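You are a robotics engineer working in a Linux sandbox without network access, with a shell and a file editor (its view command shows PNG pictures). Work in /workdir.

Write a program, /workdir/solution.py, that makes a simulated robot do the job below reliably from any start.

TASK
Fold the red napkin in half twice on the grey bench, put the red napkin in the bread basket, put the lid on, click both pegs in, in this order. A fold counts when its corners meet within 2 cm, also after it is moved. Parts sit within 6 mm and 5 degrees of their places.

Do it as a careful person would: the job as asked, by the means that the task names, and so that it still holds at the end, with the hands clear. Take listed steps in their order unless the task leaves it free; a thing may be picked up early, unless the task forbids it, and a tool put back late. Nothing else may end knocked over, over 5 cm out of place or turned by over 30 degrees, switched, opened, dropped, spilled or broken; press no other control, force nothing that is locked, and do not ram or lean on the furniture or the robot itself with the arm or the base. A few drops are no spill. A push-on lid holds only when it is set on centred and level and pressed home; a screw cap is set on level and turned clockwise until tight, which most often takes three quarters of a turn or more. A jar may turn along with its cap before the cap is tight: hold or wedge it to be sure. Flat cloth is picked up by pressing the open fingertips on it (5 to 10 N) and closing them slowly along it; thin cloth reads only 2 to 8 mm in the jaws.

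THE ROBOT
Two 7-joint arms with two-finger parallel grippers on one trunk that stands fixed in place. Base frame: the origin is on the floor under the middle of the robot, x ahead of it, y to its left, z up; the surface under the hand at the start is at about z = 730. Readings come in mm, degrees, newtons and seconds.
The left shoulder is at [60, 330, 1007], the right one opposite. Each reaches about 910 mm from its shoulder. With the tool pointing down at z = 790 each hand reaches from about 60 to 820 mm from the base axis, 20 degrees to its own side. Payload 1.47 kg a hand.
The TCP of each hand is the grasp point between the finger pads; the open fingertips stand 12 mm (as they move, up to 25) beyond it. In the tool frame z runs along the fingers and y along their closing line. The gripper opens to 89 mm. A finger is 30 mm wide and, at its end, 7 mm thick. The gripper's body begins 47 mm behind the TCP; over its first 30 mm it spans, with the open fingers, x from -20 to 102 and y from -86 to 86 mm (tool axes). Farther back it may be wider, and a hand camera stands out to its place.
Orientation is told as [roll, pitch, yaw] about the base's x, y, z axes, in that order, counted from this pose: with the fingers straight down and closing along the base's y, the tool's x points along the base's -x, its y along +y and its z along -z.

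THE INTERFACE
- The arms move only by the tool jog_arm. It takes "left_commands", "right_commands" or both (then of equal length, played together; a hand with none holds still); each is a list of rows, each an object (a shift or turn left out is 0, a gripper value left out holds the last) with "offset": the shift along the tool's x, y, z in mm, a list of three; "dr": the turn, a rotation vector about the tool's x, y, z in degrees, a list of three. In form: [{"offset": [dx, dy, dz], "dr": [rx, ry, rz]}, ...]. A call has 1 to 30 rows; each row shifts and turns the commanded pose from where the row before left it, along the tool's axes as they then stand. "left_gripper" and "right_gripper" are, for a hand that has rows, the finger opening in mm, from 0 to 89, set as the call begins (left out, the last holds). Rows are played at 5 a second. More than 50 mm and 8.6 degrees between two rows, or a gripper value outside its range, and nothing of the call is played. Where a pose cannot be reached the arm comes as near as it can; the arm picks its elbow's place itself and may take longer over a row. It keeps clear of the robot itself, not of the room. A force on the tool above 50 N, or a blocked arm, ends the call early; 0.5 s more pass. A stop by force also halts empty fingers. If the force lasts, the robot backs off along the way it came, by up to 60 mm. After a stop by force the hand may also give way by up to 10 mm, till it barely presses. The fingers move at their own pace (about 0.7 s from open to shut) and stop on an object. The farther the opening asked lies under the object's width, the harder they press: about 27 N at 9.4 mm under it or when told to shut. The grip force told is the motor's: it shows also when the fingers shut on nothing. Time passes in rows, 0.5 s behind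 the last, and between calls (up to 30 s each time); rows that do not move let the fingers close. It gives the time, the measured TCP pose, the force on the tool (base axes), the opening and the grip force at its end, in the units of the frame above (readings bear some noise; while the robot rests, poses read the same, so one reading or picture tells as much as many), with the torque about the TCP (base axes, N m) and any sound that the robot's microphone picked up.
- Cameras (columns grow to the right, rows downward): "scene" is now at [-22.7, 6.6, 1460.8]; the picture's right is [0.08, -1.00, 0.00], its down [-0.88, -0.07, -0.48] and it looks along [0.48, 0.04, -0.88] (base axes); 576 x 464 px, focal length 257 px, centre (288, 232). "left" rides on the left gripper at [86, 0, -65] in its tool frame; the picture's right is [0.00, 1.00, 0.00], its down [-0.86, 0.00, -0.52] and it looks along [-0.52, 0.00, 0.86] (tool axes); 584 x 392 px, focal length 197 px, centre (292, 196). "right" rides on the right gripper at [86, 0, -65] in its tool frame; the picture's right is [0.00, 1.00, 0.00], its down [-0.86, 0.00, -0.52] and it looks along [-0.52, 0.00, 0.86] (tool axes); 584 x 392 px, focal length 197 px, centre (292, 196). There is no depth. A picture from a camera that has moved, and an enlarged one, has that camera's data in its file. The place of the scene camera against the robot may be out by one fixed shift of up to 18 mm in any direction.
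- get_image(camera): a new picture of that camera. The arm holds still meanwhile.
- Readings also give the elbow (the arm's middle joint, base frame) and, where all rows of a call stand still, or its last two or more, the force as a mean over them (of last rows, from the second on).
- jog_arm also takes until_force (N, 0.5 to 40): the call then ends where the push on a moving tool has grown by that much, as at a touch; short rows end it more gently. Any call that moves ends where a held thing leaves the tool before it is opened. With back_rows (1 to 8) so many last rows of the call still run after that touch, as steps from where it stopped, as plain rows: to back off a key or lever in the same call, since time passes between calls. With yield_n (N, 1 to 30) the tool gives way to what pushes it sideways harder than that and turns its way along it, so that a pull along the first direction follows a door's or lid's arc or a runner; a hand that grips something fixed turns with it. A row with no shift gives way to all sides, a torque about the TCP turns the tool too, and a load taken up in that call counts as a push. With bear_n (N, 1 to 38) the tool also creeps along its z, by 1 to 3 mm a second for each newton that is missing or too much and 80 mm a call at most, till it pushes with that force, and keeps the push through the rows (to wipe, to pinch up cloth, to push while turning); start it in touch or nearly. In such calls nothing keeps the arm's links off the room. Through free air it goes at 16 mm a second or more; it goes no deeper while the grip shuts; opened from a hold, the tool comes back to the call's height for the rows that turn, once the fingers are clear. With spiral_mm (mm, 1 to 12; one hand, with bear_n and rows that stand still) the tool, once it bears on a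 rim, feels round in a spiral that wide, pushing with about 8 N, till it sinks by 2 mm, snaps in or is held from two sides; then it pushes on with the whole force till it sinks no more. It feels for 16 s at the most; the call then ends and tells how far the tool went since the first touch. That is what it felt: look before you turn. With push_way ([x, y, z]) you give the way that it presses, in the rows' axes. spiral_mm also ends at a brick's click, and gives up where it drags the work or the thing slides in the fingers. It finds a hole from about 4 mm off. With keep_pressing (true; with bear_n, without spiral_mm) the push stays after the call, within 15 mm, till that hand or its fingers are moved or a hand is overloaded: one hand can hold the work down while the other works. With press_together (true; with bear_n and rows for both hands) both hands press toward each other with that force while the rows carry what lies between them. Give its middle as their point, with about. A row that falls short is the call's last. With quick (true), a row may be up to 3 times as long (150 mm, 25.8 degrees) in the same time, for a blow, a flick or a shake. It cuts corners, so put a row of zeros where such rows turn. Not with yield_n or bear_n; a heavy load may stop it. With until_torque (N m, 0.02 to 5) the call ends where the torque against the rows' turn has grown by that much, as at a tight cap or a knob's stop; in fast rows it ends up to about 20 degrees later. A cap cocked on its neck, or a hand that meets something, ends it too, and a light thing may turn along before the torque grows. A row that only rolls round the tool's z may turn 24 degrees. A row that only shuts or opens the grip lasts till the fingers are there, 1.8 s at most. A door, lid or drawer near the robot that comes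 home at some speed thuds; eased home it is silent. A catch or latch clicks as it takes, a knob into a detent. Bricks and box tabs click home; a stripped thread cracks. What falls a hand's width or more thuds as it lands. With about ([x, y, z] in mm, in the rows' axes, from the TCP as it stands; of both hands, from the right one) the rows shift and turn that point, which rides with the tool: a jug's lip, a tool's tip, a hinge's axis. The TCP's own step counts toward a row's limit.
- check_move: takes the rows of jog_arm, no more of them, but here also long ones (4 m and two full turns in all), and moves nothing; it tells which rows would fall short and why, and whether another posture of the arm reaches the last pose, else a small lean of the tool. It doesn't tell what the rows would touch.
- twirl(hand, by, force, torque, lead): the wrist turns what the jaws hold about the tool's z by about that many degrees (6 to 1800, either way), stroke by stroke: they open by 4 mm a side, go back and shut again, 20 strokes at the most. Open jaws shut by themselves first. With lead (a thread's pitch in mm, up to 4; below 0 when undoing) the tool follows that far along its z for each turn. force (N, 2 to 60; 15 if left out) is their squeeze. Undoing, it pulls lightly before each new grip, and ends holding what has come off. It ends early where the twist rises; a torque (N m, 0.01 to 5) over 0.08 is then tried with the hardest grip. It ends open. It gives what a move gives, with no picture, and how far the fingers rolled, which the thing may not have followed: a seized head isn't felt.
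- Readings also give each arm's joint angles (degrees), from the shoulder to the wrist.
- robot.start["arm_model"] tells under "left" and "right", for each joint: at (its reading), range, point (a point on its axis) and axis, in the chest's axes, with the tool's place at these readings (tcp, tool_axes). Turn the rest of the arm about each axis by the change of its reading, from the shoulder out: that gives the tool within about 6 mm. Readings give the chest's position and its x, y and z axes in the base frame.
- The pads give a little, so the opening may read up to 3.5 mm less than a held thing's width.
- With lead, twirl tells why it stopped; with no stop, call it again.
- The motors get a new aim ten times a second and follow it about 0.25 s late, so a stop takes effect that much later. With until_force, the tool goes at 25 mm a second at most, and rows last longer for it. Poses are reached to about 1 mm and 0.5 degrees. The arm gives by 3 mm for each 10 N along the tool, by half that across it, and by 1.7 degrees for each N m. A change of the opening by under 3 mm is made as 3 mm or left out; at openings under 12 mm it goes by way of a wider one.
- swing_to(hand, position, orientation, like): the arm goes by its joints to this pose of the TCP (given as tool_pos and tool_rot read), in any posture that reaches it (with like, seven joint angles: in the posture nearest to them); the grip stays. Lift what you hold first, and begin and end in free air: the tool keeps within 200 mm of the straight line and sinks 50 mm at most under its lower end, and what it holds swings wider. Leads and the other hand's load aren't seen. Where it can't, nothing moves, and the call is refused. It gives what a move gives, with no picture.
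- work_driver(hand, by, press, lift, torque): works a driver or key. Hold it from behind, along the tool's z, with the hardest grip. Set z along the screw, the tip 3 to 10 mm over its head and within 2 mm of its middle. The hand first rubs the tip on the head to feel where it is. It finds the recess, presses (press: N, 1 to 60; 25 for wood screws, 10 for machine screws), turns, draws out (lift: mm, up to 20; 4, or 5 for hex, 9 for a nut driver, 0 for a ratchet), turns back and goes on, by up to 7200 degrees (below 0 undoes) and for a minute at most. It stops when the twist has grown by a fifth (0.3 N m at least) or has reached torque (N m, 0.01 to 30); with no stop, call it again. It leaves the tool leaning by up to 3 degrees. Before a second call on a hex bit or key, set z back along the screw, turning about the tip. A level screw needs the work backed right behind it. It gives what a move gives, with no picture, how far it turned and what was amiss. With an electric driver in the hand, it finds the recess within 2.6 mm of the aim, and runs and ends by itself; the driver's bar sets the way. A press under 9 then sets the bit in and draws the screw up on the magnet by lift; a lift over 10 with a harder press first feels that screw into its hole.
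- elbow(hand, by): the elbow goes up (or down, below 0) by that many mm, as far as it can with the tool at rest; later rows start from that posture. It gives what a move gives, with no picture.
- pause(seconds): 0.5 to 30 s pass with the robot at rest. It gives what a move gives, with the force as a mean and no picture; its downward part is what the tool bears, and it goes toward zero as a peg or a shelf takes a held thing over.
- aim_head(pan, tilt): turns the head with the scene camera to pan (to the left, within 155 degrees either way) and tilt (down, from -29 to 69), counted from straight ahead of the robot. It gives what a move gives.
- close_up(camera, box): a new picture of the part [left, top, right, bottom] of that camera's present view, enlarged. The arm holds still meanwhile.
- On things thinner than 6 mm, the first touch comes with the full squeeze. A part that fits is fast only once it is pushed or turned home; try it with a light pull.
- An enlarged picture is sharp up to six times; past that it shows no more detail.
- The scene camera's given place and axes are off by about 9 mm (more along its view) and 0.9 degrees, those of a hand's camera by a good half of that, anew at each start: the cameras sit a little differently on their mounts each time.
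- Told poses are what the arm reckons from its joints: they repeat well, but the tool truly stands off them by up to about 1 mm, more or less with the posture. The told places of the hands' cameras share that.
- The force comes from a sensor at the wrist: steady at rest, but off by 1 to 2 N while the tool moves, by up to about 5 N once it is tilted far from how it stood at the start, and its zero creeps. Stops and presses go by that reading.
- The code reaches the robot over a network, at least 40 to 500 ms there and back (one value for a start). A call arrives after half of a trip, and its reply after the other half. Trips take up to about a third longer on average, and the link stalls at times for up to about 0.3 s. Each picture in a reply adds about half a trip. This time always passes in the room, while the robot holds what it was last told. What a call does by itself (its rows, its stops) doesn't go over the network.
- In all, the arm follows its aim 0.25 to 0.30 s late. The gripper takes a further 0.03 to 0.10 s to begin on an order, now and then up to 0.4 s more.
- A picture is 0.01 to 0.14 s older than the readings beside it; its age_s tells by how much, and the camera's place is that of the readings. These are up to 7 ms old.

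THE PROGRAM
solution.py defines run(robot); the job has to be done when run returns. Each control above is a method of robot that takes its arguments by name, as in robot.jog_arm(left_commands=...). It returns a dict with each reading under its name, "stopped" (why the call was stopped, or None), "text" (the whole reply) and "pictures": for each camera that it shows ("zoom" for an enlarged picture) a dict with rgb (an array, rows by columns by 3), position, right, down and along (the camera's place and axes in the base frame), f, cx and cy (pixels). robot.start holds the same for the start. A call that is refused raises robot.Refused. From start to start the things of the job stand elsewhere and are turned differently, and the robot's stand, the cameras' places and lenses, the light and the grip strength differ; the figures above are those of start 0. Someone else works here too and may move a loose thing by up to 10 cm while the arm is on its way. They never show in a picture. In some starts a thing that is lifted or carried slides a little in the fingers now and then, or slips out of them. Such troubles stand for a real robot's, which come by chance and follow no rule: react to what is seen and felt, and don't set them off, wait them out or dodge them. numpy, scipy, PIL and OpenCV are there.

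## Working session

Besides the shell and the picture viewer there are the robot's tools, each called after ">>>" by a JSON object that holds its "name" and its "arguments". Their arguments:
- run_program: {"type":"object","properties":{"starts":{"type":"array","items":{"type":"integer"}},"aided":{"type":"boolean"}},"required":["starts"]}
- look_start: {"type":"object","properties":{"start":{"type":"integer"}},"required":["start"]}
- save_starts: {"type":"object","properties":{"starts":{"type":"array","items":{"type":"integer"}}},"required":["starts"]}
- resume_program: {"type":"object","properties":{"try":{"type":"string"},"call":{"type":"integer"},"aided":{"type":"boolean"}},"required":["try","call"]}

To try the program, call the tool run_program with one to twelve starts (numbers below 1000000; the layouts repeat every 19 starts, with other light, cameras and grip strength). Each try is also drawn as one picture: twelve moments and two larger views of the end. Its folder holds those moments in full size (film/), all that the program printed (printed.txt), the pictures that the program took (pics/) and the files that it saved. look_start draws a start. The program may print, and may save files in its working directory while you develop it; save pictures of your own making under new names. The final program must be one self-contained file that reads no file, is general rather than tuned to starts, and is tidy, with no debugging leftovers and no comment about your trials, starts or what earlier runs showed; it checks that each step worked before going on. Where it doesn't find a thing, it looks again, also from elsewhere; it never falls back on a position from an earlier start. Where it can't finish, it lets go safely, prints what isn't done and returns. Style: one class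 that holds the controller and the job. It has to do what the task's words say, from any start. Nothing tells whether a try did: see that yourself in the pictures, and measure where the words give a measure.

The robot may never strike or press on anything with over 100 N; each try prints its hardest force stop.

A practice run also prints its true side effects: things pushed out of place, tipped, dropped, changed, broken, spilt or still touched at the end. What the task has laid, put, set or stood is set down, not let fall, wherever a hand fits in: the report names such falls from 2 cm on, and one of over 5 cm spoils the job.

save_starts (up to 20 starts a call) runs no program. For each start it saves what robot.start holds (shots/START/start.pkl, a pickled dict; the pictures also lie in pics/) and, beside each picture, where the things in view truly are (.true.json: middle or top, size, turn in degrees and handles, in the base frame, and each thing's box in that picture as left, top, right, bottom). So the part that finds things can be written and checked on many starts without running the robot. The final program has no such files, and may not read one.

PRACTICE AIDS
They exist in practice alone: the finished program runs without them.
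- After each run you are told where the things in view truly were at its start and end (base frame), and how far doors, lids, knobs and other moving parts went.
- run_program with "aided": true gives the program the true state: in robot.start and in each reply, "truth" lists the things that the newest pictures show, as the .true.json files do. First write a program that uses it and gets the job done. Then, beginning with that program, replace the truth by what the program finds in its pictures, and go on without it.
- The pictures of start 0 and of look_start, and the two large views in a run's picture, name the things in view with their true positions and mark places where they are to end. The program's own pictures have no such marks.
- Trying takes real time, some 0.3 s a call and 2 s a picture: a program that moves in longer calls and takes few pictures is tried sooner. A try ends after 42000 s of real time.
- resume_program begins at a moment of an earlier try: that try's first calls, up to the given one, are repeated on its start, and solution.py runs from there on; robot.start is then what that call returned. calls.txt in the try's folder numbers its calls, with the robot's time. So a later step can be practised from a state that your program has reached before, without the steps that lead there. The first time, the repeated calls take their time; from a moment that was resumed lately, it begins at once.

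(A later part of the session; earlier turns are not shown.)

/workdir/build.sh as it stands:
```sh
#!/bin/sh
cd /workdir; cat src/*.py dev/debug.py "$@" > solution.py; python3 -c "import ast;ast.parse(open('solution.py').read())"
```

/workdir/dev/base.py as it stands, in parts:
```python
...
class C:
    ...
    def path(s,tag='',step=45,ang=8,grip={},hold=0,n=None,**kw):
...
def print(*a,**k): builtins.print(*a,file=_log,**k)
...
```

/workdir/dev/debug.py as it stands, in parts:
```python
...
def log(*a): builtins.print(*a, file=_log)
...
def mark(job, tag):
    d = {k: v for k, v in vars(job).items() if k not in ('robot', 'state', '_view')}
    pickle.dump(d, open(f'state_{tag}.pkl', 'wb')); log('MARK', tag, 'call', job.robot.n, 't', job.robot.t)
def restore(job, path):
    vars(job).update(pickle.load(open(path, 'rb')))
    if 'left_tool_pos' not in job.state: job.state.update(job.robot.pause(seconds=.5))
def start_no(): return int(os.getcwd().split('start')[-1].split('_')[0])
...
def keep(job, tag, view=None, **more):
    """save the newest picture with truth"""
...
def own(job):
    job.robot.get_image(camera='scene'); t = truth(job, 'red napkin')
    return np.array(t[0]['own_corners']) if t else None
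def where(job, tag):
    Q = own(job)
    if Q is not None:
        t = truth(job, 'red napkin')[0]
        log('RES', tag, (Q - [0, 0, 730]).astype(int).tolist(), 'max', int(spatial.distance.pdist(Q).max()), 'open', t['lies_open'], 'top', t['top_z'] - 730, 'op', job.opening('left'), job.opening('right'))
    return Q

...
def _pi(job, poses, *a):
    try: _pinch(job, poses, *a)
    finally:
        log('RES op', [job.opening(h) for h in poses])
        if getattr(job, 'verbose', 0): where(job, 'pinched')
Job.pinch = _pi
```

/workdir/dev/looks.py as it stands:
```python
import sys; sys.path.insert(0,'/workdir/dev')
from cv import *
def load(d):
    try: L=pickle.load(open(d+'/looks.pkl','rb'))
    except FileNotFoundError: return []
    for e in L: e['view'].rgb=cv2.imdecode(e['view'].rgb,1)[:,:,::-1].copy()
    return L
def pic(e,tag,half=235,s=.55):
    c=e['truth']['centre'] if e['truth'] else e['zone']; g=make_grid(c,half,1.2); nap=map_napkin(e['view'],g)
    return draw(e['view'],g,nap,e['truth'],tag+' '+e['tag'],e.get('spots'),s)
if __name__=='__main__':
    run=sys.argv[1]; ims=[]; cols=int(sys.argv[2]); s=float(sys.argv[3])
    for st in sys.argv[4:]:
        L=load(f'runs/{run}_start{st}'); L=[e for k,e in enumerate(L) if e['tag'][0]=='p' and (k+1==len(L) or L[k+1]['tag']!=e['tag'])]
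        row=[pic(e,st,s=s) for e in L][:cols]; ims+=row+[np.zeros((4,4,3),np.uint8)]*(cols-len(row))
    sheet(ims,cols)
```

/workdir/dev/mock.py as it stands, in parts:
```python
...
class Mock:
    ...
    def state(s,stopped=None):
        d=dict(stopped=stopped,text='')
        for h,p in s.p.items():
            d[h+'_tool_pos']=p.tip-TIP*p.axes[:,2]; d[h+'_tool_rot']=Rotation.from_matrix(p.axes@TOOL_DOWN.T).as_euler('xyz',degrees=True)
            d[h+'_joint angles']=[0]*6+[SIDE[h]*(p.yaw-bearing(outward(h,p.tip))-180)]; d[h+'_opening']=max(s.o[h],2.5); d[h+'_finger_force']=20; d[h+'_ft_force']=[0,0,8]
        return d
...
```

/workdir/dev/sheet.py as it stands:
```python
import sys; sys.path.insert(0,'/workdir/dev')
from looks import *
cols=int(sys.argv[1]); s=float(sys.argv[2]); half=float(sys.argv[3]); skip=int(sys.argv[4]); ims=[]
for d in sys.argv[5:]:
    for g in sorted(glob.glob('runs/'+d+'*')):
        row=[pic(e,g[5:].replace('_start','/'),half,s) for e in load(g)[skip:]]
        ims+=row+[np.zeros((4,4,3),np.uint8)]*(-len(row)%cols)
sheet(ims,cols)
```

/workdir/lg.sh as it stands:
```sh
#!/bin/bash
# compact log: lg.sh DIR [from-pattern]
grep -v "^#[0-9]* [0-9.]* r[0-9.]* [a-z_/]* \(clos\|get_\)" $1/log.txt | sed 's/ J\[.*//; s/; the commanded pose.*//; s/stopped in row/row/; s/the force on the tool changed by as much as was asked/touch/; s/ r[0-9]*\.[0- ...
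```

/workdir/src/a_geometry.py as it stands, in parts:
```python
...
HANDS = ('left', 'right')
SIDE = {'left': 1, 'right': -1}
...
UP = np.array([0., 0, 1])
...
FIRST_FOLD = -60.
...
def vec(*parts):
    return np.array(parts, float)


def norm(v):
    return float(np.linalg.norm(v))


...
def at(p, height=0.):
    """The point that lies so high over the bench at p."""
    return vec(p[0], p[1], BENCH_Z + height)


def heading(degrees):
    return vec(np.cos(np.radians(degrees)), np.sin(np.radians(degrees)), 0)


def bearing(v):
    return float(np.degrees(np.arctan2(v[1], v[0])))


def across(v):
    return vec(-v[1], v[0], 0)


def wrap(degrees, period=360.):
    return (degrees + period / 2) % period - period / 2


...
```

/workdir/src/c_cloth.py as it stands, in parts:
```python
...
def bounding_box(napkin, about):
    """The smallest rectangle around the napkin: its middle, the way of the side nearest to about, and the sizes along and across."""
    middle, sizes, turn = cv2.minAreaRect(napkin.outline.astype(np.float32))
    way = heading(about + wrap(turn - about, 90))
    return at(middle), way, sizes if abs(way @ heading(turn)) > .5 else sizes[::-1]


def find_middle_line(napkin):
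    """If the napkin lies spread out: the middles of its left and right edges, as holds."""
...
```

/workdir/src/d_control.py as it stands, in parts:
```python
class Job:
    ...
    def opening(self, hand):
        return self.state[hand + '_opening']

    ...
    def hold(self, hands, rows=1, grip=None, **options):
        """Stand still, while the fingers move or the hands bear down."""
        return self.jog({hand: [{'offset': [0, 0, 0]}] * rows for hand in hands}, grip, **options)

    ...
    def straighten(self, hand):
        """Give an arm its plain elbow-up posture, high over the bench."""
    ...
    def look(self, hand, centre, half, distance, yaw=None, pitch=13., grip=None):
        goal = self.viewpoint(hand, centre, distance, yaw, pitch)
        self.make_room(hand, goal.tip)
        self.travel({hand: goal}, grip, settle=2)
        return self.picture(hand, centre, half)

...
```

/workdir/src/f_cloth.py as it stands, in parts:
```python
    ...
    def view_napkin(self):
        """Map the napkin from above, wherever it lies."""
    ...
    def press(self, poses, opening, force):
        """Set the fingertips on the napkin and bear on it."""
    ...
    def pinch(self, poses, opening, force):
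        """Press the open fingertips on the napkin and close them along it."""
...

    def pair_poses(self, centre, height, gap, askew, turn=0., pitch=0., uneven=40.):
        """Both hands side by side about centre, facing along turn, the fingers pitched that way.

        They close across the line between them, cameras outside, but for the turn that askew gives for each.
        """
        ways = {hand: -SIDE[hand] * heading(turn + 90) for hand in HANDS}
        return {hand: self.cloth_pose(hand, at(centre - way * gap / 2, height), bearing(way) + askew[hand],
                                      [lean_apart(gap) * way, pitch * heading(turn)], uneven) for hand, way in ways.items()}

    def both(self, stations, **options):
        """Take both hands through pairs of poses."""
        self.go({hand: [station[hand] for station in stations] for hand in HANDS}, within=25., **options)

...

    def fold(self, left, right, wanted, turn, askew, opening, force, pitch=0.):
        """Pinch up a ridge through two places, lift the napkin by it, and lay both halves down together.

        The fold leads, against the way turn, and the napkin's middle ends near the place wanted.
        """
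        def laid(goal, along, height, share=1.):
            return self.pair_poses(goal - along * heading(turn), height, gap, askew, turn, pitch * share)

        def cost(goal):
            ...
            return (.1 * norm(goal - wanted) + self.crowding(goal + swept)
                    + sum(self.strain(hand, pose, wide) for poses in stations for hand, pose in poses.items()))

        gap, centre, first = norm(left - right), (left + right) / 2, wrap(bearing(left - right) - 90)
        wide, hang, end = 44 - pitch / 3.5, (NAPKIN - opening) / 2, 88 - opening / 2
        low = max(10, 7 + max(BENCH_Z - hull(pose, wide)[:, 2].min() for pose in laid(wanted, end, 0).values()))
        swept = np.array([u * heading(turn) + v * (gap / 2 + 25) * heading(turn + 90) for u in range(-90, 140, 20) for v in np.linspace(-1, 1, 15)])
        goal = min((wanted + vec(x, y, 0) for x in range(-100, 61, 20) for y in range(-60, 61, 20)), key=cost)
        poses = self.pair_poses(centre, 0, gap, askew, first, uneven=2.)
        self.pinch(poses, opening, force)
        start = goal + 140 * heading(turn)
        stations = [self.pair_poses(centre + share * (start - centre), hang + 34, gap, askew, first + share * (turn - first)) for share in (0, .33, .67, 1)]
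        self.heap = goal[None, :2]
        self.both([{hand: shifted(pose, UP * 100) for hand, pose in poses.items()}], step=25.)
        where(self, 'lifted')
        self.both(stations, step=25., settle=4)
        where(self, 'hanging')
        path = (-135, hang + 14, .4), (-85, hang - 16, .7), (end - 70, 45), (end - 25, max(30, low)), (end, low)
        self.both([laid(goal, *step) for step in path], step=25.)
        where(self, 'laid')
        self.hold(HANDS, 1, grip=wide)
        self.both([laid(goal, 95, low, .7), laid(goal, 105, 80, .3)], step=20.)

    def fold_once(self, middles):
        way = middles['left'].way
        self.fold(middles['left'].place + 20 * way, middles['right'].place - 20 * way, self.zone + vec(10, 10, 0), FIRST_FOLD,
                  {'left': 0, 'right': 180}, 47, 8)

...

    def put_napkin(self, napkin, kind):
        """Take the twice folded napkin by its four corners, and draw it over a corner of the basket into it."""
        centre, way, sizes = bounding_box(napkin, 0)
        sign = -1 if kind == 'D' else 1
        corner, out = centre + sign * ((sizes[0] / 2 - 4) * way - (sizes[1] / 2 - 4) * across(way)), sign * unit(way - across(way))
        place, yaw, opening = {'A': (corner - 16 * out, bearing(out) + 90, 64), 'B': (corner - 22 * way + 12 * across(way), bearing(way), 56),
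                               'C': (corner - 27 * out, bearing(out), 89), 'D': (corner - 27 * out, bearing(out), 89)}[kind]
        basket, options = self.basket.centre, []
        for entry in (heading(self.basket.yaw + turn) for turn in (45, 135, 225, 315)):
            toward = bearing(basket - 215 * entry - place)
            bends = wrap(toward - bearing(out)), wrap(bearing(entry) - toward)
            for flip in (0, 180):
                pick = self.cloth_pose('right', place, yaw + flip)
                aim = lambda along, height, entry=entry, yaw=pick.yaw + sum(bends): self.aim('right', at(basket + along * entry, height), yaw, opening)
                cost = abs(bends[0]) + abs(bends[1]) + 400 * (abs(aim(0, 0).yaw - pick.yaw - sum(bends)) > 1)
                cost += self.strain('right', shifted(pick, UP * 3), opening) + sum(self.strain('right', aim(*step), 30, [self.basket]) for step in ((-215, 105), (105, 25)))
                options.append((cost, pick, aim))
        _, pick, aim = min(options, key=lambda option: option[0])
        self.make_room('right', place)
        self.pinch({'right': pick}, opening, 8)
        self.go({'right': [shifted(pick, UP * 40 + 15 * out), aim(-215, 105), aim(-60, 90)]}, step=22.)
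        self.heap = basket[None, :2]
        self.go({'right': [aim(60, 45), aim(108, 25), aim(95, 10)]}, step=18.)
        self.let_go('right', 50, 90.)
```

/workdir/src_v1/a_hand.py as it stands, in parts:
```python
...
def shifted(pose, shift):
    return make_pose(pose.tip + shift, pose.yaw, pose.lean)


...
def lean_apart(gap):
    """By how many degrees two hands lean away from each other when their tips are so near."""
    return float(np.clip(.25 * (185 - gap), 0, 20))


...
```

```bash
cd /workdir; python3 - <<'E'
s=open('src/f_cloth.py').read()
s=s.replace('''    def pair_poses(self, centre, height, gap, askew, turn=0., pitch=0., uneven=40.):''','''    def pair_poses(self, centre, height, gap, askew, turn=0., pitch=0., uneven=40., roll=0.):''')
s=s.replace('''[lean_apart(gap) * way, pitch * heading(turn)], uneven) for''','''[(lean_apart(gap) - SIDE[hand] * roll) * way, pitch * heading(turn)], uneven) for''')
s=s.replace("def fold(self, left, right, wanted, turn, askew, opening, force, pitch=0.):","def fold(self, left, right, wanted, turn, askew, opening, force, pitch=0., roll=0.):")
s=s.replace("height, gap, askew, turn, pitch * share)","height, gap, askew, turn, pitch * share, roll=roll)")
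s=s.replace("poses = self.pair_poses(centre, 0, gap, askew, first, uneven=2.)\n        self.pinch(poses, opening, force)","poses = self.pair_poses(centre, 0, gap, askew, first, uneven=2., roll=roll)\n        self.pinch(poses, opening, force)")
s=s.replace("first + share * (turn - first)) for share in (0, .33","first + share * (turn - first), roll=roll) for share in (0, .33")
a=s.index("    def fold_once"); b=s.index("    def put_napkin")
s=s[:a]+'''    def fold_once(self, middles, rim=9.):
        way = middles['left'].way
        self.fold(middles['left'].place + 20 * way + rim / 2 * across(way), middles['right'].place - 20 * way + rim / 2 * across(way), self.zone + vec(10, 10, 0), FIRST_FOLD,
                  {'left': 0, 'right': 180}, 47, 8)

    def fold_again(self, napkin, opening, force, pitch, roll=10., inset=18.):
        centre, way, _ = bounding_box(napkin, FIRST_FOLD)
        u, v = (napkin.outline - centre[:2]) @ way[:2], (napkin.outline - centre[:2]) @ across(way)[:2]
        fold, rim = (np.median(u[(abs(v) < 40) & (side * u > 0)]) for side in (-1, 1))
        self.fold(centre + (fold + 20) * way, centre + (rim - inset) * way, self.zone + vec(85, 0, 0), 0, dict.fromkeys(HANDS, 0), opening, force, pitch, roll)

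'''+s[b:]
open('src/f_cloth.py','w').write(s)
E
cat > dev/k3.py <<'E'
def upkeep(job):
    for h in HANDS:
        J = job.state[h + '_joint angles']
        if max(abs(J[0]), abs(J[2]), abs(J[4])) > 70 or J[5] < 0: job.straighten(h)
def main(job):
    restore(job, '../058_start%d/state_flat.pkl' % start_no())
    nap = job.view_napkin(); job.fold_once(find_middle_line(nap)); upkeep(job); job.verbose = 1
    nap = job.view_napkin(); keep(job, 'half'); where(job, 'H'); mark(job, 'half')
    job.fold_again(nap, 50, 9, 40); upkeep(job); nap = job.view_napkin(); keep(job, 'quarter'); where(job, 'Q'); mark(job, 'quarter')
    job.put_napkin(nap, 'D'); job._view = job.look('right', at(job.basket.centre, 8), 170, 400); keep(job, 'basket'); where(job, 'B')
E
./build.sh dev/k3.py
```

```text
(no output)
```

>>> {"name": "resume_program", "arguments": {"try": "058_start24", "call": 49, "aided": true}}

```text
start 24: the program ran to its end; ended at 199 s after 49 calls; force stops 0; side effects: none; picture: runs/063_start24/film.png
truly, at the start (base frame, mm): red napkin middle [521.0, -2.0, 752.0], its own corners [[640.0, 37.0, 731.0], [553.0, -67.0, 731.0], [514.0, -139.0, 731.0], [433.0, 129.0, 731.0]], 32% lying open; grey bench top [625.0, -10.0, 730.0], turned -90.0 degrees; bread basket top [653.0, -404.0, 734.0], turned -131.0 degrees; bread basket middle [653.0, -404.0, 757.0], turned -131.0 degrees; woven basket lid middle [503.0, 380.0, 757.0], turned -88.0 degrees; red lid peg middle [751.0, 239.0, 740.0], turned -43.0 degrees; red lid peg middle [724.0, 111.0, 740.0], turned -176.0 degrees
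truly, at the end (base frame, mm): red napkin middle [656.0, -410.0, 740.0], its own corners [[653.0, -299.0, 742.0], [659.0, -291.0, 736.0], [650.0, -295.0, 736.0], [644.0, -297.0, 739.0]], 25% lying open; grey bench top [625.0, -10.0, 730.0], turned -90.0 degrees; bread basket top [653.0, -404.0, 734.0], turned -131.0 degrees; bread basket middle [653.0, -404.0, 757.0], turned -131.0 degrees; woven basket lid middle [503.0, 380.0, 757.0], turned -88.0 degrees; red lid peg middle [751.0, 239.0, 740.0], turned -43.0 degrees; red lid peg middle [726.0, 327.0, 741.0], turned -92.0 degrees; second right window handle middle [979.0, -335.0, 1347.0], turned to 0.0 degrees (shut 0.0, open 90.0)
truly, parts that move: second right window handle turns from 0 (shut) to 90 (open) degrees: 0 at the start, 0 to 0 on the way, 0 at the end; second left window handle turns from 0 (shut) to 90 (open) degrees: 0 at the start, 0 to 0 on the way, 0 at the end
```

```bash
cd /workdir; grep -h "RES\|Error\|MARK" runs/063*/log.txt | cut -c1-200; python3 dev/sheet.py 3 1.2 210 0 063
```

```text
RES op [2.4, 2.4]
RES lifted [[689, 163, 1], [686, -175, 1], [497, -175, 1], [501, 162, 1]] max 388 open 0.54 top 118.0 op 2.4 2.4
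RES hanging [[761, -35, 30], [470, -210, 25], [464, -206, 28], [755, -27, 30]] max 342 open 0.11 top 198.0 op 2.4 2.4
RES laid [[732, 11, 4], [436, -159, 5], [425, -151, 4], [729, 11, 3]] max 347 open 0.49 top 27.0 op 2.4 2.4
RES half call 17 t 131 sides 340 15 344 3 diag 347 338 open 0.51 top 18.0
RES H [[732, 11, 4], [437, -160, 5], [425, -151, 4], [729, 11, 3]] max 347 open 0.51 top 18.0 op 43.9 43.9
MARK half call 18 t 130.7
RES op [4.3, 3.1]
RES pinched [[714, 2, 3], [453, -151, 3], [447, -148, 3], [712, 2, 2]] max 306 open 0.46 top 30.0 op 4.3 3.1
RES lifted [[662, -29, 3], [509, -125, 4], [502, -122, 3], [660, -29, 2]] max 185 open 0.3 top 116.0 op 4.3 3.1
RES hanging [[775, -82, 22], [724, -84, 30], [747, -81, 19], [769, -77, 18]] max 51 open 0.06 top 194.0 op 4.3 3.1
RES laid [[705, -91, 7], [691, -91, 1], [707, -85, 1], [710, -84, 6]] max 20 open 0.24 top 39.0 op 4.3 2.9
RES quarter call 34 t 161 sides 15 17 5 8 diag 8 20 open 0.25 top 19.0
RES Q [[705, -91, 7], [691, -91, 1], [707, -85, 1], [710, -84, 5]] max 20 open 0.25 top 19.0 op 32.4 32.9
MARK quarter call 35 t 161.3
RES op [4.0]
RES pinched [[696, -89, 4], [690, -89, 1], [706, -83, 1], [707, -81, 4]] max 19 open 0.22 top 47.0 op 32.4 4.0
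RES basket call 48 t 199 sides 11 9 7 9 diag 7 16 open 0.25 top 36.0
RES B [[653, -299, 12], [659, -291, 6], [650, -295, 6], [644, -297, 9]] max 16 open 0.25 top 36.0 op 32.4 50.4
```

View /workdir/view/m.png

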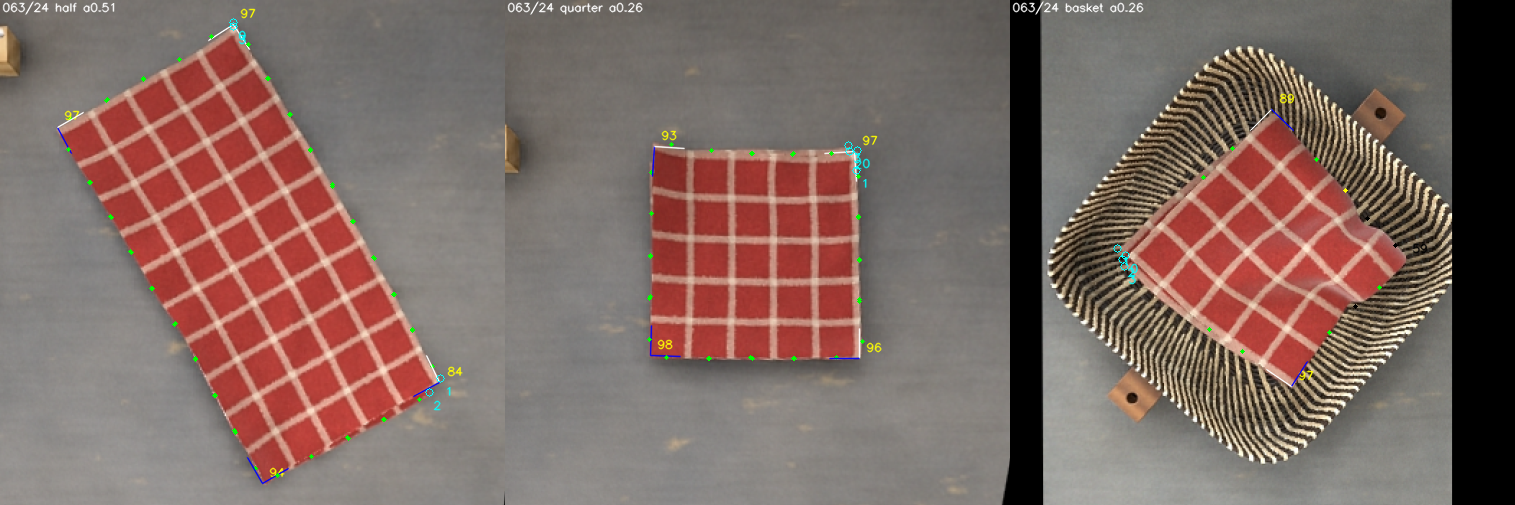

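```bash
cd /workdir; ./lg.sh runs/063_start24 200 | head -14 | cut -c1-220; grep "p[0-9]s* call" runs/058_start24/log.txt | tail -1; python3 - <<'E'
import sys; sys.path.insert(0,'/workdir/dev')
from looks import *
L=[e for e in load('runs/058_start24') if e['tag'][0]=='p'][-1]; print(L['truth']['own_corners'])
E
cat > dev/k4.py <<'E'
def upkeep(job):
    for h in HANDS:
        J = job.state[h + '_joint angles']
        if max(abs(J[0]), abs(J[2]), abs(J[4])) > 70 or J[5] < 0: job.straighten(h)
def main(job):
    restore(job, '../058_start%d/state_half.pkl' % start_no()); job.verbose = 1
    nap = job.view_napkin(); keep(job, 'half'); where(job, 'H'); mark(job, 'half')
    job.fold_again(nap, 50, 9, 40); nap = job.view_napkin(); keep(job, 'quarter'); where(job, 'Q')
E
./build.sh dev/k4.py
```

```text
#1 95.0 view_napkin/travel left=5 right=5 l [ 508.2 -73.4 1107.4] y-90 l[16. 13.] F[-0.4, -0.1, 0.0] o0.0/20 r [ 400.1 -439.5 1009.7] y90 F[-0.4, -0.1, -0.4] o0.0/22
#3 104.0 fold/pinch/press/travel left=26 right=26 leftG=47.0 rightG=47.0 l [592.2 143.5 751.2] y-90 F[-0.3, 0.0, 0.1] o47.2/0 r [ 591.1 -154.1 753.4] y-90 F[-0.3, -0.1, -0.5] o47.2/0
#4 105.6 fold_once/fold/pinch/press left=4 right=4 until_force=8 l [591. 144.8 730.4] y-90 F[-0.1, -0.3, 0.5] o47.2/0 r [ 592.8 -153.4 730. ] y-90 F[0.4, -0.1, 1.2] o47.2/0
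#5 107.2 fold/pinch/press/hold left=2 right=2 bear_n=8 l [593.5 143.4 730.2] y-90 F[-0.3, -0.3, 6.8][0.09, -0.05, 0.0] o43.6/0 r [ 593. -153.3 729.8] y-90 F[-2.3, -1.0, 8.7][-0.07, 0.14, 0.02] o47.5/2
#6 112.8 fold_once/fold/pinch/hold left=1 right=1 leftG=0.0 rightG=0.0 bear_n=8 l [592.6 143. 731.2] y-90 F[-1.6, 0.4, 8.4][0.11, 0.06, 0.01] o2.4/6 r [ 592.8 -152.7 731.3] y-90 F[-1.8, 0.2, 8.0][-0.0
#7 113.7 fold_once/fold/pinch left=1 right=1 l [591.4 144. 738. ] y-90 F[-0.1, -0.1, -0.2] o2.4/6 r [ 591.4 -153.6 737.4] y-90 F[0.0, -0.1, -0.5] o2.4/10
RES op [2.4, 2.4]
#8 115.1 fold_once/fold left=4 right=4 l [592.6 144.7 830.3] y-90 F[-0.2, -0.1, 0.2] o2.4/6 r [ 592.3 -154.1 831.1] y-90 F[0.1, 0.1, -0.3] o2.4/11
RES lifted [[689, 163, 1], [686, -175, 1], [497, -175, 1], [501, 162, 1]] max 388 open 0.54 top 118.0 op 2.4 2.4
#10 119.6 fold_once/fold left=19 right=19 l [740.1 -43.2 909.3] y-150 l[17. -9.] F[-0.7, -0.4, 0.5] o2.4/6 r [ 481.4 -193.7 910.4] y-150 F[0.1, 0.0, -0.2] o2.4/11
RES hanging [[761, -35, 30], [470, -210, 25], [464, -206, 28], [755, -27, 30]] max 342 open 0.11 top 198.0 op 2.4 2.4
#12 123.0 fold_once/fold left=13 right=13 l [636.8 132.8 740.4] y-150 F[-0.7, -0.3, 0.3] o2.4/6 r [379.7 -14.9 739.7] y-150 F[0.0, 0.0, 0.0] o2.4/11
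RES laid [[732, 11, 4], [436, -159, 5], [425, -151, 4], [729, 11, 3]] max 347 open 0.49 top 27.0 op 2.4 2.4
RES p1s call 49 t 93 sides 333 344 339 339 diag 480 478 open 0.99 top 8.0
[[758.0, 161.0, 736.0], [760.0, -172.0, 732.0], [416.0, -176.0, 731.0], [419.0, 163.0, 731.0]]
```

>>> {"name": "resume_program", "arguments": {"try": "058_start28", "call": 95, "aided": true}}

```text
start 28: the program ran to its end; ended at 243 s after 14 calls; force stops 0; side effects: bread napkin is still touched; picture: runs/064_start28/film.png
truly, at the start (base frame, mm): red napkin middle [446.0, 128.0, 751.0], its own corners [[553.0, 190.0, 738.0], [494.0, 74.0, 731.0], [505.0, 88.0, 750.0], [309.0, 195.0, 731.0]], 28% lying open; grey bench top [475.0, 140.0, 730.0], turned -90.0 degrees; bread basket top [379.0, -209.0, 734.0], turned -9.0 degrees; bread basket middle [379.0, -209.0, 757.0], turned -9.0 degrees; woven basket lid middle [397.0, 599.0, 757.0], turned -107.0 degrees; red lid peg middle [365.0, 352.0, 740.0], turned 22.0 degrees; red lid peg middle [260.0, 217.0, 740.0], turned 82.0 degrees
truly, at the end (base frame, mm): red napkin middle [626.0, 182.0, 754.0], its own corners [[671.0, 146.0, 731.0], [696.0, 76.0, 731.0], [690.0, 98.0, 735.0], [606.0, 195.0, 731.0]], 23% lying open; grey bench top [475.0, 140.0, 730.0], turned -90.0 degrees; bread basket top [379.0, -208.0, 734.0], turned -9.0 degrees; bread basket middle [379.0, -208.0, 757.0], turned -9.0 degrees; woven basket lid middle [397.0, 599.0, 757.0], turned -107.0 degrees; red lid peg middle [370.0, 397.0, 741.0], turned 47.0 degrees; red lid peg middle [277.0, 392.0, 741.0], turned -90.0 degrees
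ERR stopped in row 10 (right hand): the arm was blocked; the commanded pose is now t
```

>>> {"name": "resume_program", "arguments": {"try": "058_start21", "call": 103, "aided": true}}

```text
start 21: the program ran to its end; ended at 251 s after 20 calls; force stops 0; side effects: none; picture: runs/065_start21/film.png
truly, at the start (base frame, mm): red napkin middle [526.0, -34.0, 748.0], its own corners [[641.0, 12.0, 734.0], [553.0, -87.0, 731.0], [552.0, -162.0, 749.0], [427.0, 89.0, 731.0]], 32% lying open; bread basket top [602.0, -346.0, 734.0], turned -153.0 degrees; bread basket middle [602.0, -346.0, 757.0], turned -153.0 degrees; woven basket lid middle [458.0, 342.0, 757.0], turned 16.0 degrees; red lid peg middle [607.0, 93.0, 740.0], turned 148.0 degrees; red lid peg middle [692.0, 43.0, 740.0], turned -157.0 degrees
truly, at the end (base frame, mm): red napkin middle [608.0, 19.0, 741.0], its own corners [[700.0, -14.0, 731.0], [681.0, -74.0, 732.0], [675.0, -82.0, 732.0], [669.0, 19.0, 731.0]], 28% lying open; grey bench top [575.0, -10.0, 730.0], turned -90.0 degrees; bread basket top [602.0, -346.0, 734.0], turned -153.0 degrees; bread basket middle [602.0, -346.0, 757.0], turned -153.0 degrees; woven basket lid middle [457.0, 370.0, 757.0], turned 16.0 degrees; red lid peg middle [717.0, 246.0, 741.0], turned -91.0 degrees; red lid peg middle [707.0, 305.0, 741.0], turned -91.0 degrees
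```

>>> {"name": "resume_program", "arguments": {"try": "058_start30", "call": 95, "aided": true}}

```text
start 30: the program ran to its end; ended at 250 s after 20 calls; force stops 0; side effects: none; picture: runs/066_start30/film.png
truly, at the start (base frame, mm): red napkin middle [569.0, 9.0, 754.0], its own corners [[657.0, 98.0, 736.0], [614.0, -18.0, 731.0], [642.0, -4.0, 777.0], [515.0, 84.0, 731.0]], 22% lying open; bread basket top [631.0, -361.0, 734.0], turned 3.0 degrees; bread basket middle [631.0, -361.0, 757.0], turned 3.0 degrees; woven basket lid middle [511.0, 324.0, 757.0], turned -88.0 degrees; red lid peg middle [732.0, 328.0, 740.0], turned 2.0 degrees; red lid peg middle [820.0, 224.0, 740.0], turned 75.0 degrees
truly, at the end (base frame, mm): red napkin middle [622.0, -9.0, 733.0], its own corners [[707.0, -84.0, 734.0], [694.0, -85.0, 755.0], [696.0, -95.0, 734.0], [705.0, -87.0, 733.0]], 26% lying open; grey bench top [625.0, -10.0, 730.0], turned -90.0 degrees; bread basket top [631.0, -361.0, 734.0], turned 3.0 degrees; bread basket middle [631.0, -361.0, 757.0], turned 3.0 degrees; woven basket lid middle [510.0, 366.0, 757.0], turned -91.0 degrees; red lid peg middle [732.0, 328.0, 740.0], turned 2.0 degrees; red lid peg middle [820.0, 224.0, 740.0], turned 75.0 degrees
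```

```bash
cd /workdir; grep -h "RES\|Error" runs/06[456]*/log.txt | grep -v sides | cut -c1-200; python3 dev/sheet.py 6 .8 210 0 064 065 066
```

```text
RES H [[620, 166, 1], [619, 162, 1], [320, -12, 8], [322, -8, 4]] max 348 open 0.51 top 12.0 op 43.7 43.7
RES op [3.3, 1.9]
RES pinched [[604, 153, 1], [598, 143, 3], [334, -3, 8], [331, 0, 5]] max 312 open 0.46 top 32.0 op 3.3 1.9
RES lifted [[557, 128, 1], [552, 119, 1], [387, 23, 6], [378, 26, 4]] max 206 open 0.32 top 119.0 op 3.3 1.9
RES hanging [[668, 146, 1], [709, 78, 29], [675, 86, 21], [610, 193, 5]] max 153 open 0.12 top 196.0 op 3.3 1.9
    raise RuntimeError(stopped)
RuntimeError: stopped in row 10 (right hand): the arm was blocked; the commanded pose is now the measured one
RES H [[712, 18, 1], [706, 13, 5], [407, -157, 5], [409, -153, 4]] max 351 open 0.52 top 13.0 op 44.5 43.5
RES op [3.1, 2.4]
RES pinched [[697, 11, 1], [687, 4, 3], [426, -149, 4], [432, -147, 3]] max 314 open 0.46 top 32.0 op 3.1 2.4
RES lifted [[647, -14, 1], [639, -18, 3], [483, -121, 1], [487, -115, 1]] max 195 open 0.31 top 120.0 op 3.1 2.4
RES hanging [[721, -22, 1], [741, -75, 25], [729, -76, 22], [680, 18, 7]] max 112 open 0.1 top 196.0 op 3.1 2.0
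RES laid [[700, -14, 1], [679, -74, 2], [675, -82, 3], [669, 19, 1]] max 101 open 0.27 top 43.0 op 3.1 2.0
RES Q [[700, -14, 1], [681, -74, 2], [675, -82, 2], [669, 19, 1]] max 101 open 0.28 top 35.0 op 32.0 32.0
RES H [[737, 17, 1], [725, 11, 22], [435, -161, 1], [441, -156, 1]] max 350 open 0.52 top 22.0 op 44.0 43.2
RES op [4.1, 3.2]
RES pinched [[718, 3, 1], [704, -1, 24], [452, -152, 1], [456, -148, 1]] max 307 open 0.46 top 31.0 op 4.1 3.2
RES lifted [[669, -25, 1], [662, -30, 17], [508, -128, 1], [509, -124, 1]] max 191 open 0.3 top 118.0 op 4.1 3.2
RES hanging [[753, -83, 18], [794, -79, 41], [733, -88, 25], [750, -87, 22]] max 63 open 0.07 top 197.0 op 4.1 3.2
RES laid [[707, -84, 4], [694, -85, 25], [696, -95, 4], [705, -87, 3]] max 24 open 0.25 top 41.0 op 4.1 3.2
RES Q [[707, -84, 4], [694, -85, 25], [696, -95, 4], [705, -87, 3]] max 24 open 0.26 top 25.0 op 32.1 32.4
```

```bash
cd /workdir; cat >> dev/debug.py <<'E'

_tips = []
def tips(job, tag, hands=('right',)):
    for h in hands:
        L = job.lens[h]; (u, v), f = L.centre, L.f
        rgb = job.robot.close_up(camera=h, box=[int(u - .5 * f), int(v - .1 * f), int(u + .5 * f), int(v + .57 * f)])['pictures']['zoom']['rgb']
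        im = np.ascontiguousarray(np.asarray(rgb)[:, :, ::-1]); cv2.putText(im, f'{tag} {h[0]} {job.opening(h)}', (4, 22), 0, .8, (0, 255, 255), 2)
        _tips.append(im); cv2.imwrite('tip_%02d.png' % len(_tips), im)
E
cat > dev/tipsheet.py <<'E'
import sys,glob,cv2,numpy as np
cols=int(sys.argv[1]); s=float(sys.argv[2]); ims=[]
for r in sys.argv[3:]:
    for d in sorted(glob.glob('/workdir/runs/'+r+'*')):
        row=[cv2.resize(cv2.imread(f),(int(584*s),int(392*s)),interpolation=cv2.INTER_AREA) for f in sorted(glob.glob(d+'/tip_*.png'))]
        ims+=row+[np.zeros((int(392*s),int(584*s),3),np.uint8)]*(-len(row)%cols)
cv2.imwrite('/workdir/view/m.png',np.vstack([np.hstack(ims[k:k+cols]) for k in range(0,len(ims),cols)]))
E
cat > dev/k4.py <<'E'
def main(job):
    restore(job, '../058_start%d/state_half.pkl' % start_no())
    nap = job.view_napkin(); centre, way, (width, length) = bounding_box(nap, FIRST_FOLD)
    Q0 = own(job)
    for along, op, F, inset in [(0, 50, 9, 28), (-100, 84, 9, 28)]:
        c = centre + along * across(way); a, b = c - (width / 2 - 24) * way, c + (width / 2 - inset) * way
        poses = job.pair_poses((a + b) / 2, 0, norm(a - b), dict.fromkeys(HANDS, 0), wrap(bearing(a - b) - 90), uneven=2.)
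        job.press(poses, op, F); tips(job, 'press')
        for g in (op * .6, 14, 0):
            job.hold(HANDS, 1, grip=g, bear_n=F); tips(job, 'g%d' % g)
        Q = own(job); log('RES', along, op, F, 'moved', ((Q - Q0) @ across(way)).round(), job.opening('left'), job.opening('right'))
        job.both([{h: shifted(p, UP * 15) for h, p in poses.items()}]); tips(job, 'up15')
        job.both([{h: shifted(p, UP * 45) for h, p in poses.items()}]); tips(job, 'up45')
        job.both([{h: shifted(p, UP * 10) for h, p in poses.items()}])
        job.hold(HANDS, 1, grip=op); job.both([{h: shifted(p, UP * 60) for h, p in poses.items()}]); Q0 = own(job)
E
./build.sh dev/k4.py
```

```text
(no output)
```

>>> {"name": "resume_program", "arguments": {"try": "058_start21", "call": 103, "aided": true}}

```text
start 21: the program ran to its end; ended at 263 s after 41 calls; force stops 0; side effects: none; picture: runs/067_start21/film.png
truly, at the start (base frame, mm): red napkin middle [526.0, -34.0, 748.0], its own corners [[641.0, 12.0, 734.0], [553.0, -87.0, 731.0], [552.0, -162.0, 749.0], [427.0, 89.0, 731.0]], 32% lying open; bread basket top [602.0, -346.0, 734.0], turned -153.0 degrees; bread basket middle [602.0, -346.0, 757.0], turned -153.0 degrees; woven basket lid middle [458.0, 342.0, 757.0], turned 16.0 degrees; red lid peg middle [607.0, 93.0, 740.0], turned 148.0 degrees; red lid peg middle [692.0, 43.0, 740.0], turned -157.0 degrees
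truly, at the end (base frame, mm): red napkin middle [511.0, -3.0, 734.0], its own corners [[687.0, 9.0, 731.0], [675.0, -1.0, 733.0], [455.0, -129.0, 736.0], [451.0, -128.0, 736.0]], 40% lying open; grey bench top [575.0, -10.0, 730.0], turned -90.0 degrees; bread basket top [602.0, -346.0, 734.0], turned -153.0 degrees; bread basket middle [602.0, -346.0, 757.0], turned -153.0 degrees; woven basket lid middle [457.0, 370.0, 757.0], turned 16.0 degrees; red lid peg middle [717.0, 246.0, 741.0], turned -91.0 degrees; red lid peg middle [707.0, 305.0, 741.0], turned -91.0 degrees
```

```bash
cd /workdir; grep -h "RES\|Error" runs/067*/log.txt | grep -v sides | cut -c1-200; python3 dev/tipsheet.py 3 1 067
```

```text
RES 0 50 9 moved [-14. -18.  23.  21.] 5.1 2.0
RES -100 84 9 moved [-8. -5. 50. 39.] 6.8 4.1
```

View /workdir/view/m.png

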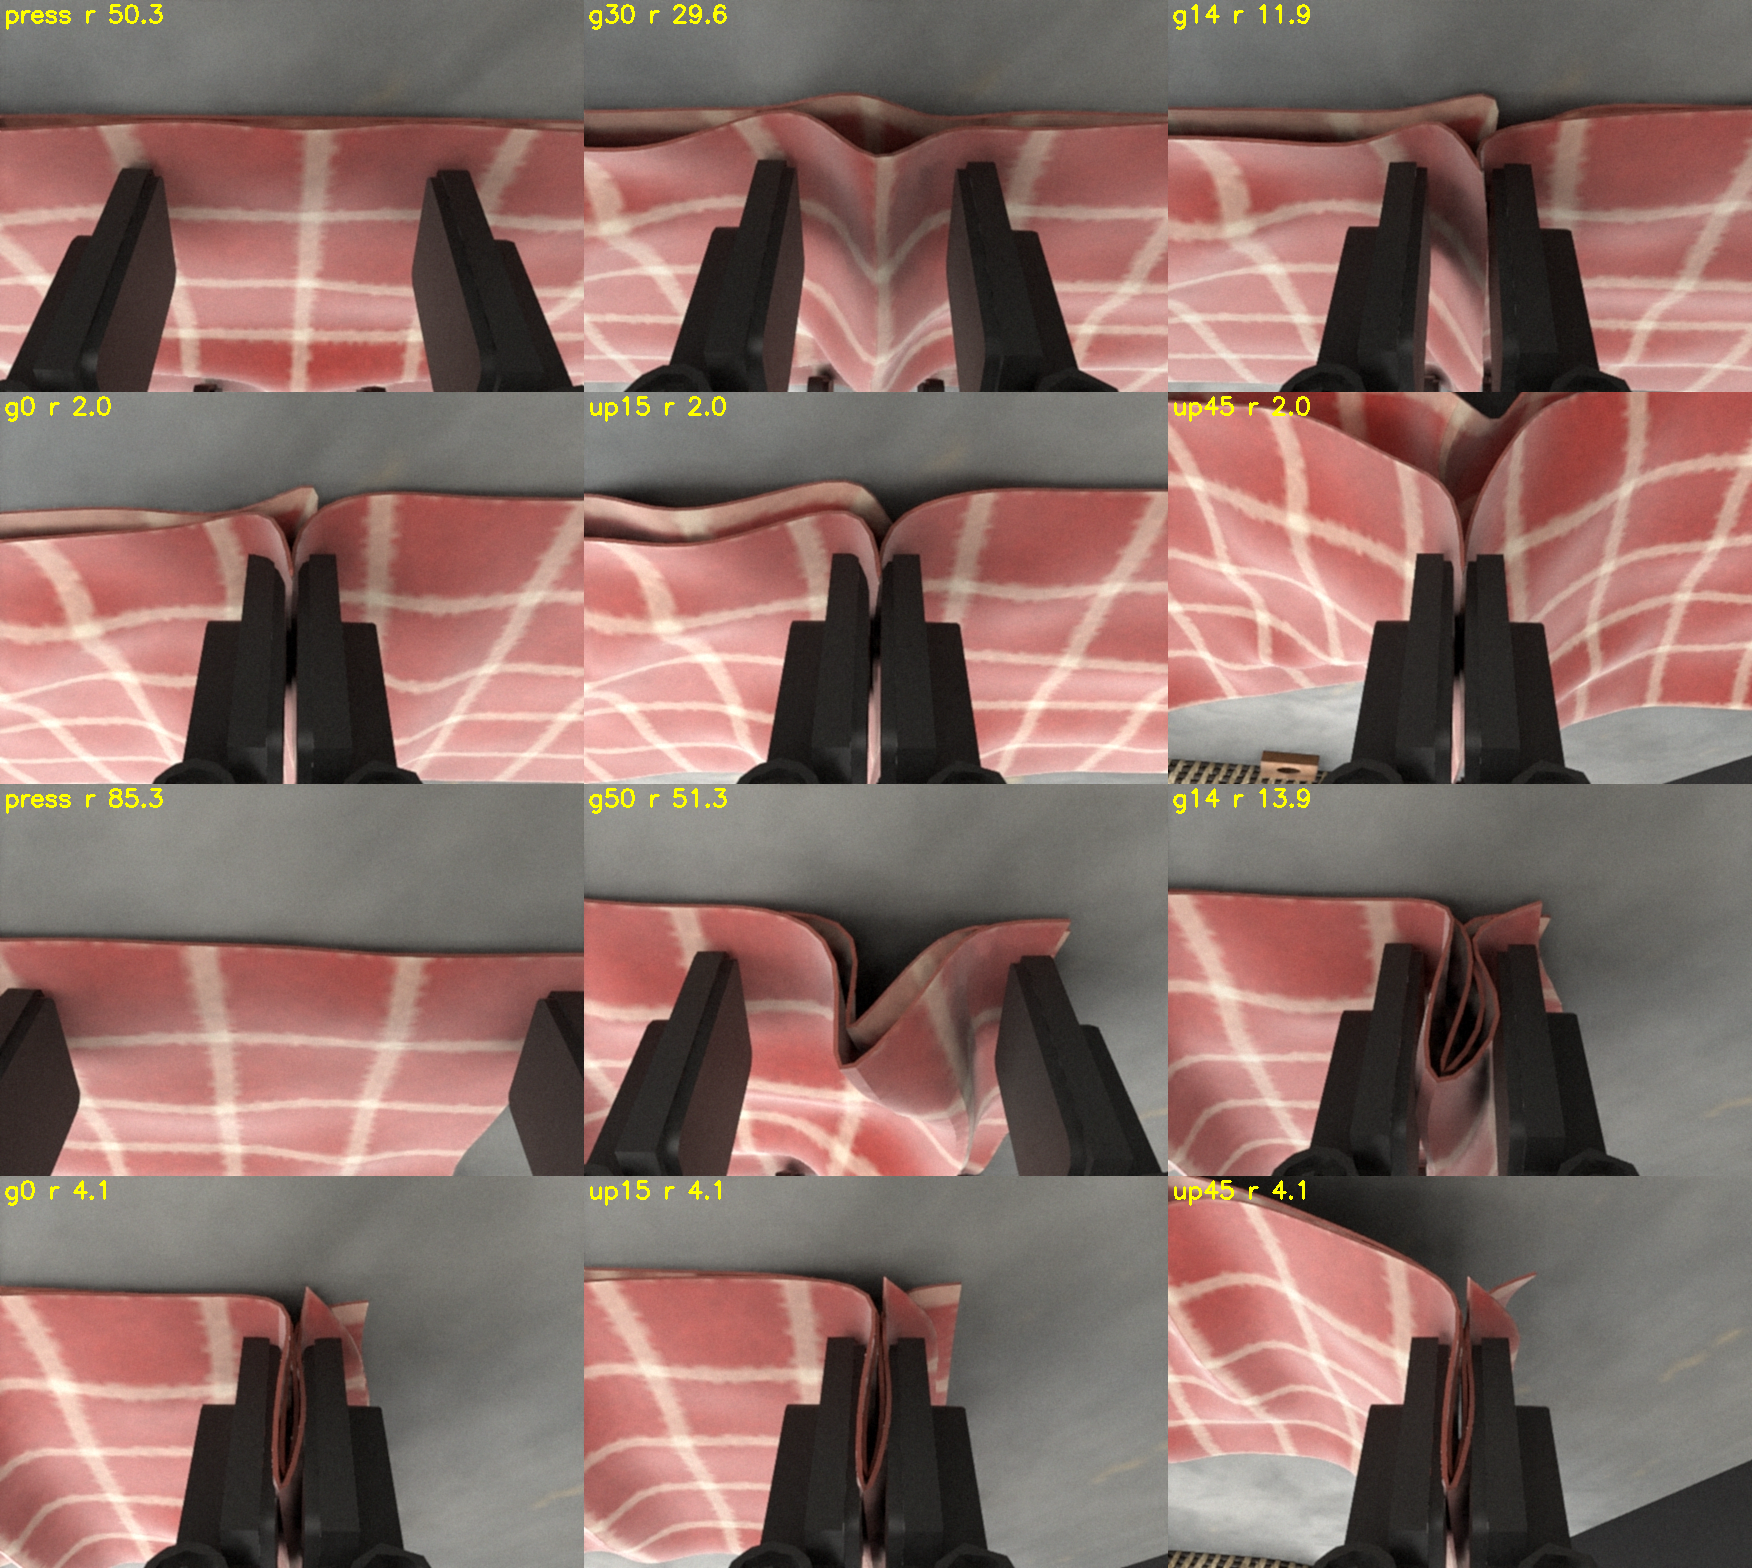

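```bash
cd /workdir; python3 - <<'E'
s=open('src/f_cloth.py').read()
s=s.replace("        where(self, 'lifted')\n","        where(self, 'lifted')\n")
open('src/f_cloth.py','w').write(s)
s=open('dev/debug.py').read()
s=s.replace("if getattr(job, 'verbose', 0): where(job, 'pinched')","if getattr(job, 'verbose', 0): where(job, 'pinched'); tips(job, 'pinched', list(poses))")
open('dev/debug.py','w').write(s)
E
cat > dev/k4.py <<'E'
def main(job):
    restore(job, '../058_start%d/state_half.pkl' % start_no()); job.verbose = 1
    nap = job.view_napkin(); keep(job, 'half'); where(job, 'H')
    job.fold_again(nap, 80, 10, 40, roll=-13., inset=24.); nap = job.view_napkin(); keep(job, 'quarter'); where(job, 'Q')
E
./build.sh dev/k4.py
```

```text
(no output)
```

>>> {"name": "resume_program", "arguments": {"try": "058_start21", "call": 103, "aided": true}}

```text
start 21: the program ran to its end; ended at 251 s after 22 calls; force stops 0; side effects: none; picture: runs/068_start21/film.png
truly, at the start (base frame, mm): red napkin middle [526.0, -34.0, 748.0], its own corners [[641.0, 12.0, 734.0], [553.0, -87.0, 731.0], [552.0, -162.0, 749.0], [427.0, 89.0, 731.0]], 32% lying open; bread basket top [602.0, -346.0, 734.0], turned -153.0 degrees; bread basket middle [602.0, -346.0, 757.0], turned -153.0 degrees; woven basket lid middle [458.0, 342.0, 757.0], turned 16.0 degrees; red lid peg middle [607.0, 93.0, 740.0], turned 148.0 degrees; red lid peg middle [692.0, 43.0, 740.0], turned -157.0 degrees
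truly, at the end (base frame, mm): red napkin middle [599.0, -5.0, 733.0], its own corners [[711.0, -64.0, 731.0], [676.0, -88.0, 736.0], [669.0, -92.0, 731.0], [674.0, -84.0, 731.0]], 28% lying open; grey bench top [575.0, -10.0, 730.0], turned -90.0 degrees; bread basket top [602.0, -346.0, 734.0], turned -153.0 degrees; bread basket middle [602.0, -346.0, 757.0], turned -153.0 degrees; woven basket lid middle [457.0, 370.0, 757.0], turned 16.0 degrees; red lid peg middle [717.0, 246.0, 741.0], turned -91.0 degrees; red lid peg middle [707.0, 305.0, 741.0], turned -91.0 degrees
```

>>> {"name": "resume_program", "arguments": {"try": "058_start28", "call": 95, "aided": true}}

```text
start 28: the program ran to its end; ended at 250 s after 22 calls; force stops 0; side effects: none; picture: runs/069_start28/film.png
truly, at the start (base frame, mm): red napkin middle [446.0, 128.0, 751.0], its own corners [[553.0, 190.0, 738.0], [494.0, 74.0, 731.0], [505.0, 88.0, 750.0], [309.0, 195.0, 731.0]], 28% lying open; grey bench top [475.0, 140.0, 730.0], turned -90.0 degrees; bread basket top [379.0, -209.0, 734.0], turned -9.0 degrees; bread basket middle [379.0, -209.0, 757.0], turned -9.0 degrees; woven basket lid middle [397.0, 599.0, 757.0], turned -107.0 degrees; red lid peg middle [365.0, 352.0, 740.0], turned 22.0 degrees; red lid peg middle [260.0, 217.0, 740.0], turned 82.0 degrees
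truly, at the end (base frame, mm): red napkin middle [550.0, 139.0, 734.0], its own corners [[659.0, 83.0, 731.0], [627.0, 56.0, 733.0], [619.0, 51.0, 731.0], [624.0, 53.0, 731.0]], 27% lying open; grey bench top [475.0, 140.0, 730.0], turned -90.0 degrees; bread basket top [379.0, -209.0, 734.0], turned -9.0 degrees; bread basket middle [379.0, -209.0, 757.0], turned -9.0 degrees; woven basket lid middle [397.0, 599.0, 757.0], turned -107.0 degrees; red lid peg middle [370.0, 397.0, 741.0], turned 47.0 degrees; red lid peg middle [277.0, 392.0, 741.0], turned -90.0 degrees
ERR a hand does not get to its place
```

>>> {"name": "resume_program", "arguments": {"try": "058_start30", "call": 95, "aided": true}}

```text
start 30: the program ran to its end; ended at 250 s after 22 calls; force stops 0; side effects: none; picture: runs/070_start30/film.png
truly, at the start (base frame, mm): red napkin middle [569.0, 9.0, 754.0], its own corners [[657.0, 98.0, 736.0], [614.0, -18.0, 731.0], [642.0, -4.0, 777.0], [515.0, 84.0, 731.0]], 22% lying open; bread basket top [631.0, -361.0, 734.0], turned 3.0 degrees; bread basket middle [631.0, -361.0, 757.0], turned 3.0 degrees; woven basket lid middle [511.0, 324.0, 757.0], turned -88.0 degrees; red lid peg middle [732.0, 328.0, 740.0], turned 2.0 degrees; red lid peg middle [820.0, 224.0, 740.0], turned 75.0 degrees
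truly, at the end (base frame, mm): red napkin middle [632.0, 4.0, 738.0], its own corners [[731.0, 18.0, 750.0], [701.0, -78.0, 753.0], [698.0, -90.0, 738.0], [703.0, -39.0, 731.0]], 27% lying open; grey bench top [625.0, -10.0, 730.0], turned -90.0 degrees; bread basket top [631.0, -361.0, 734.0], turned 3.0 degrees; bread basket middle [631.0, -361.0, 757.0], turned 3.0 degrees; woven basket lid middle [510.0, 366.0, 757.0], turned -91.0 degrees; red lid peg middle [732.0, 328.0, 740.0], turned 2.0 degrees; red lid peg middle [820.0, 224.0, 740.0], turned 75.0 degrees
```

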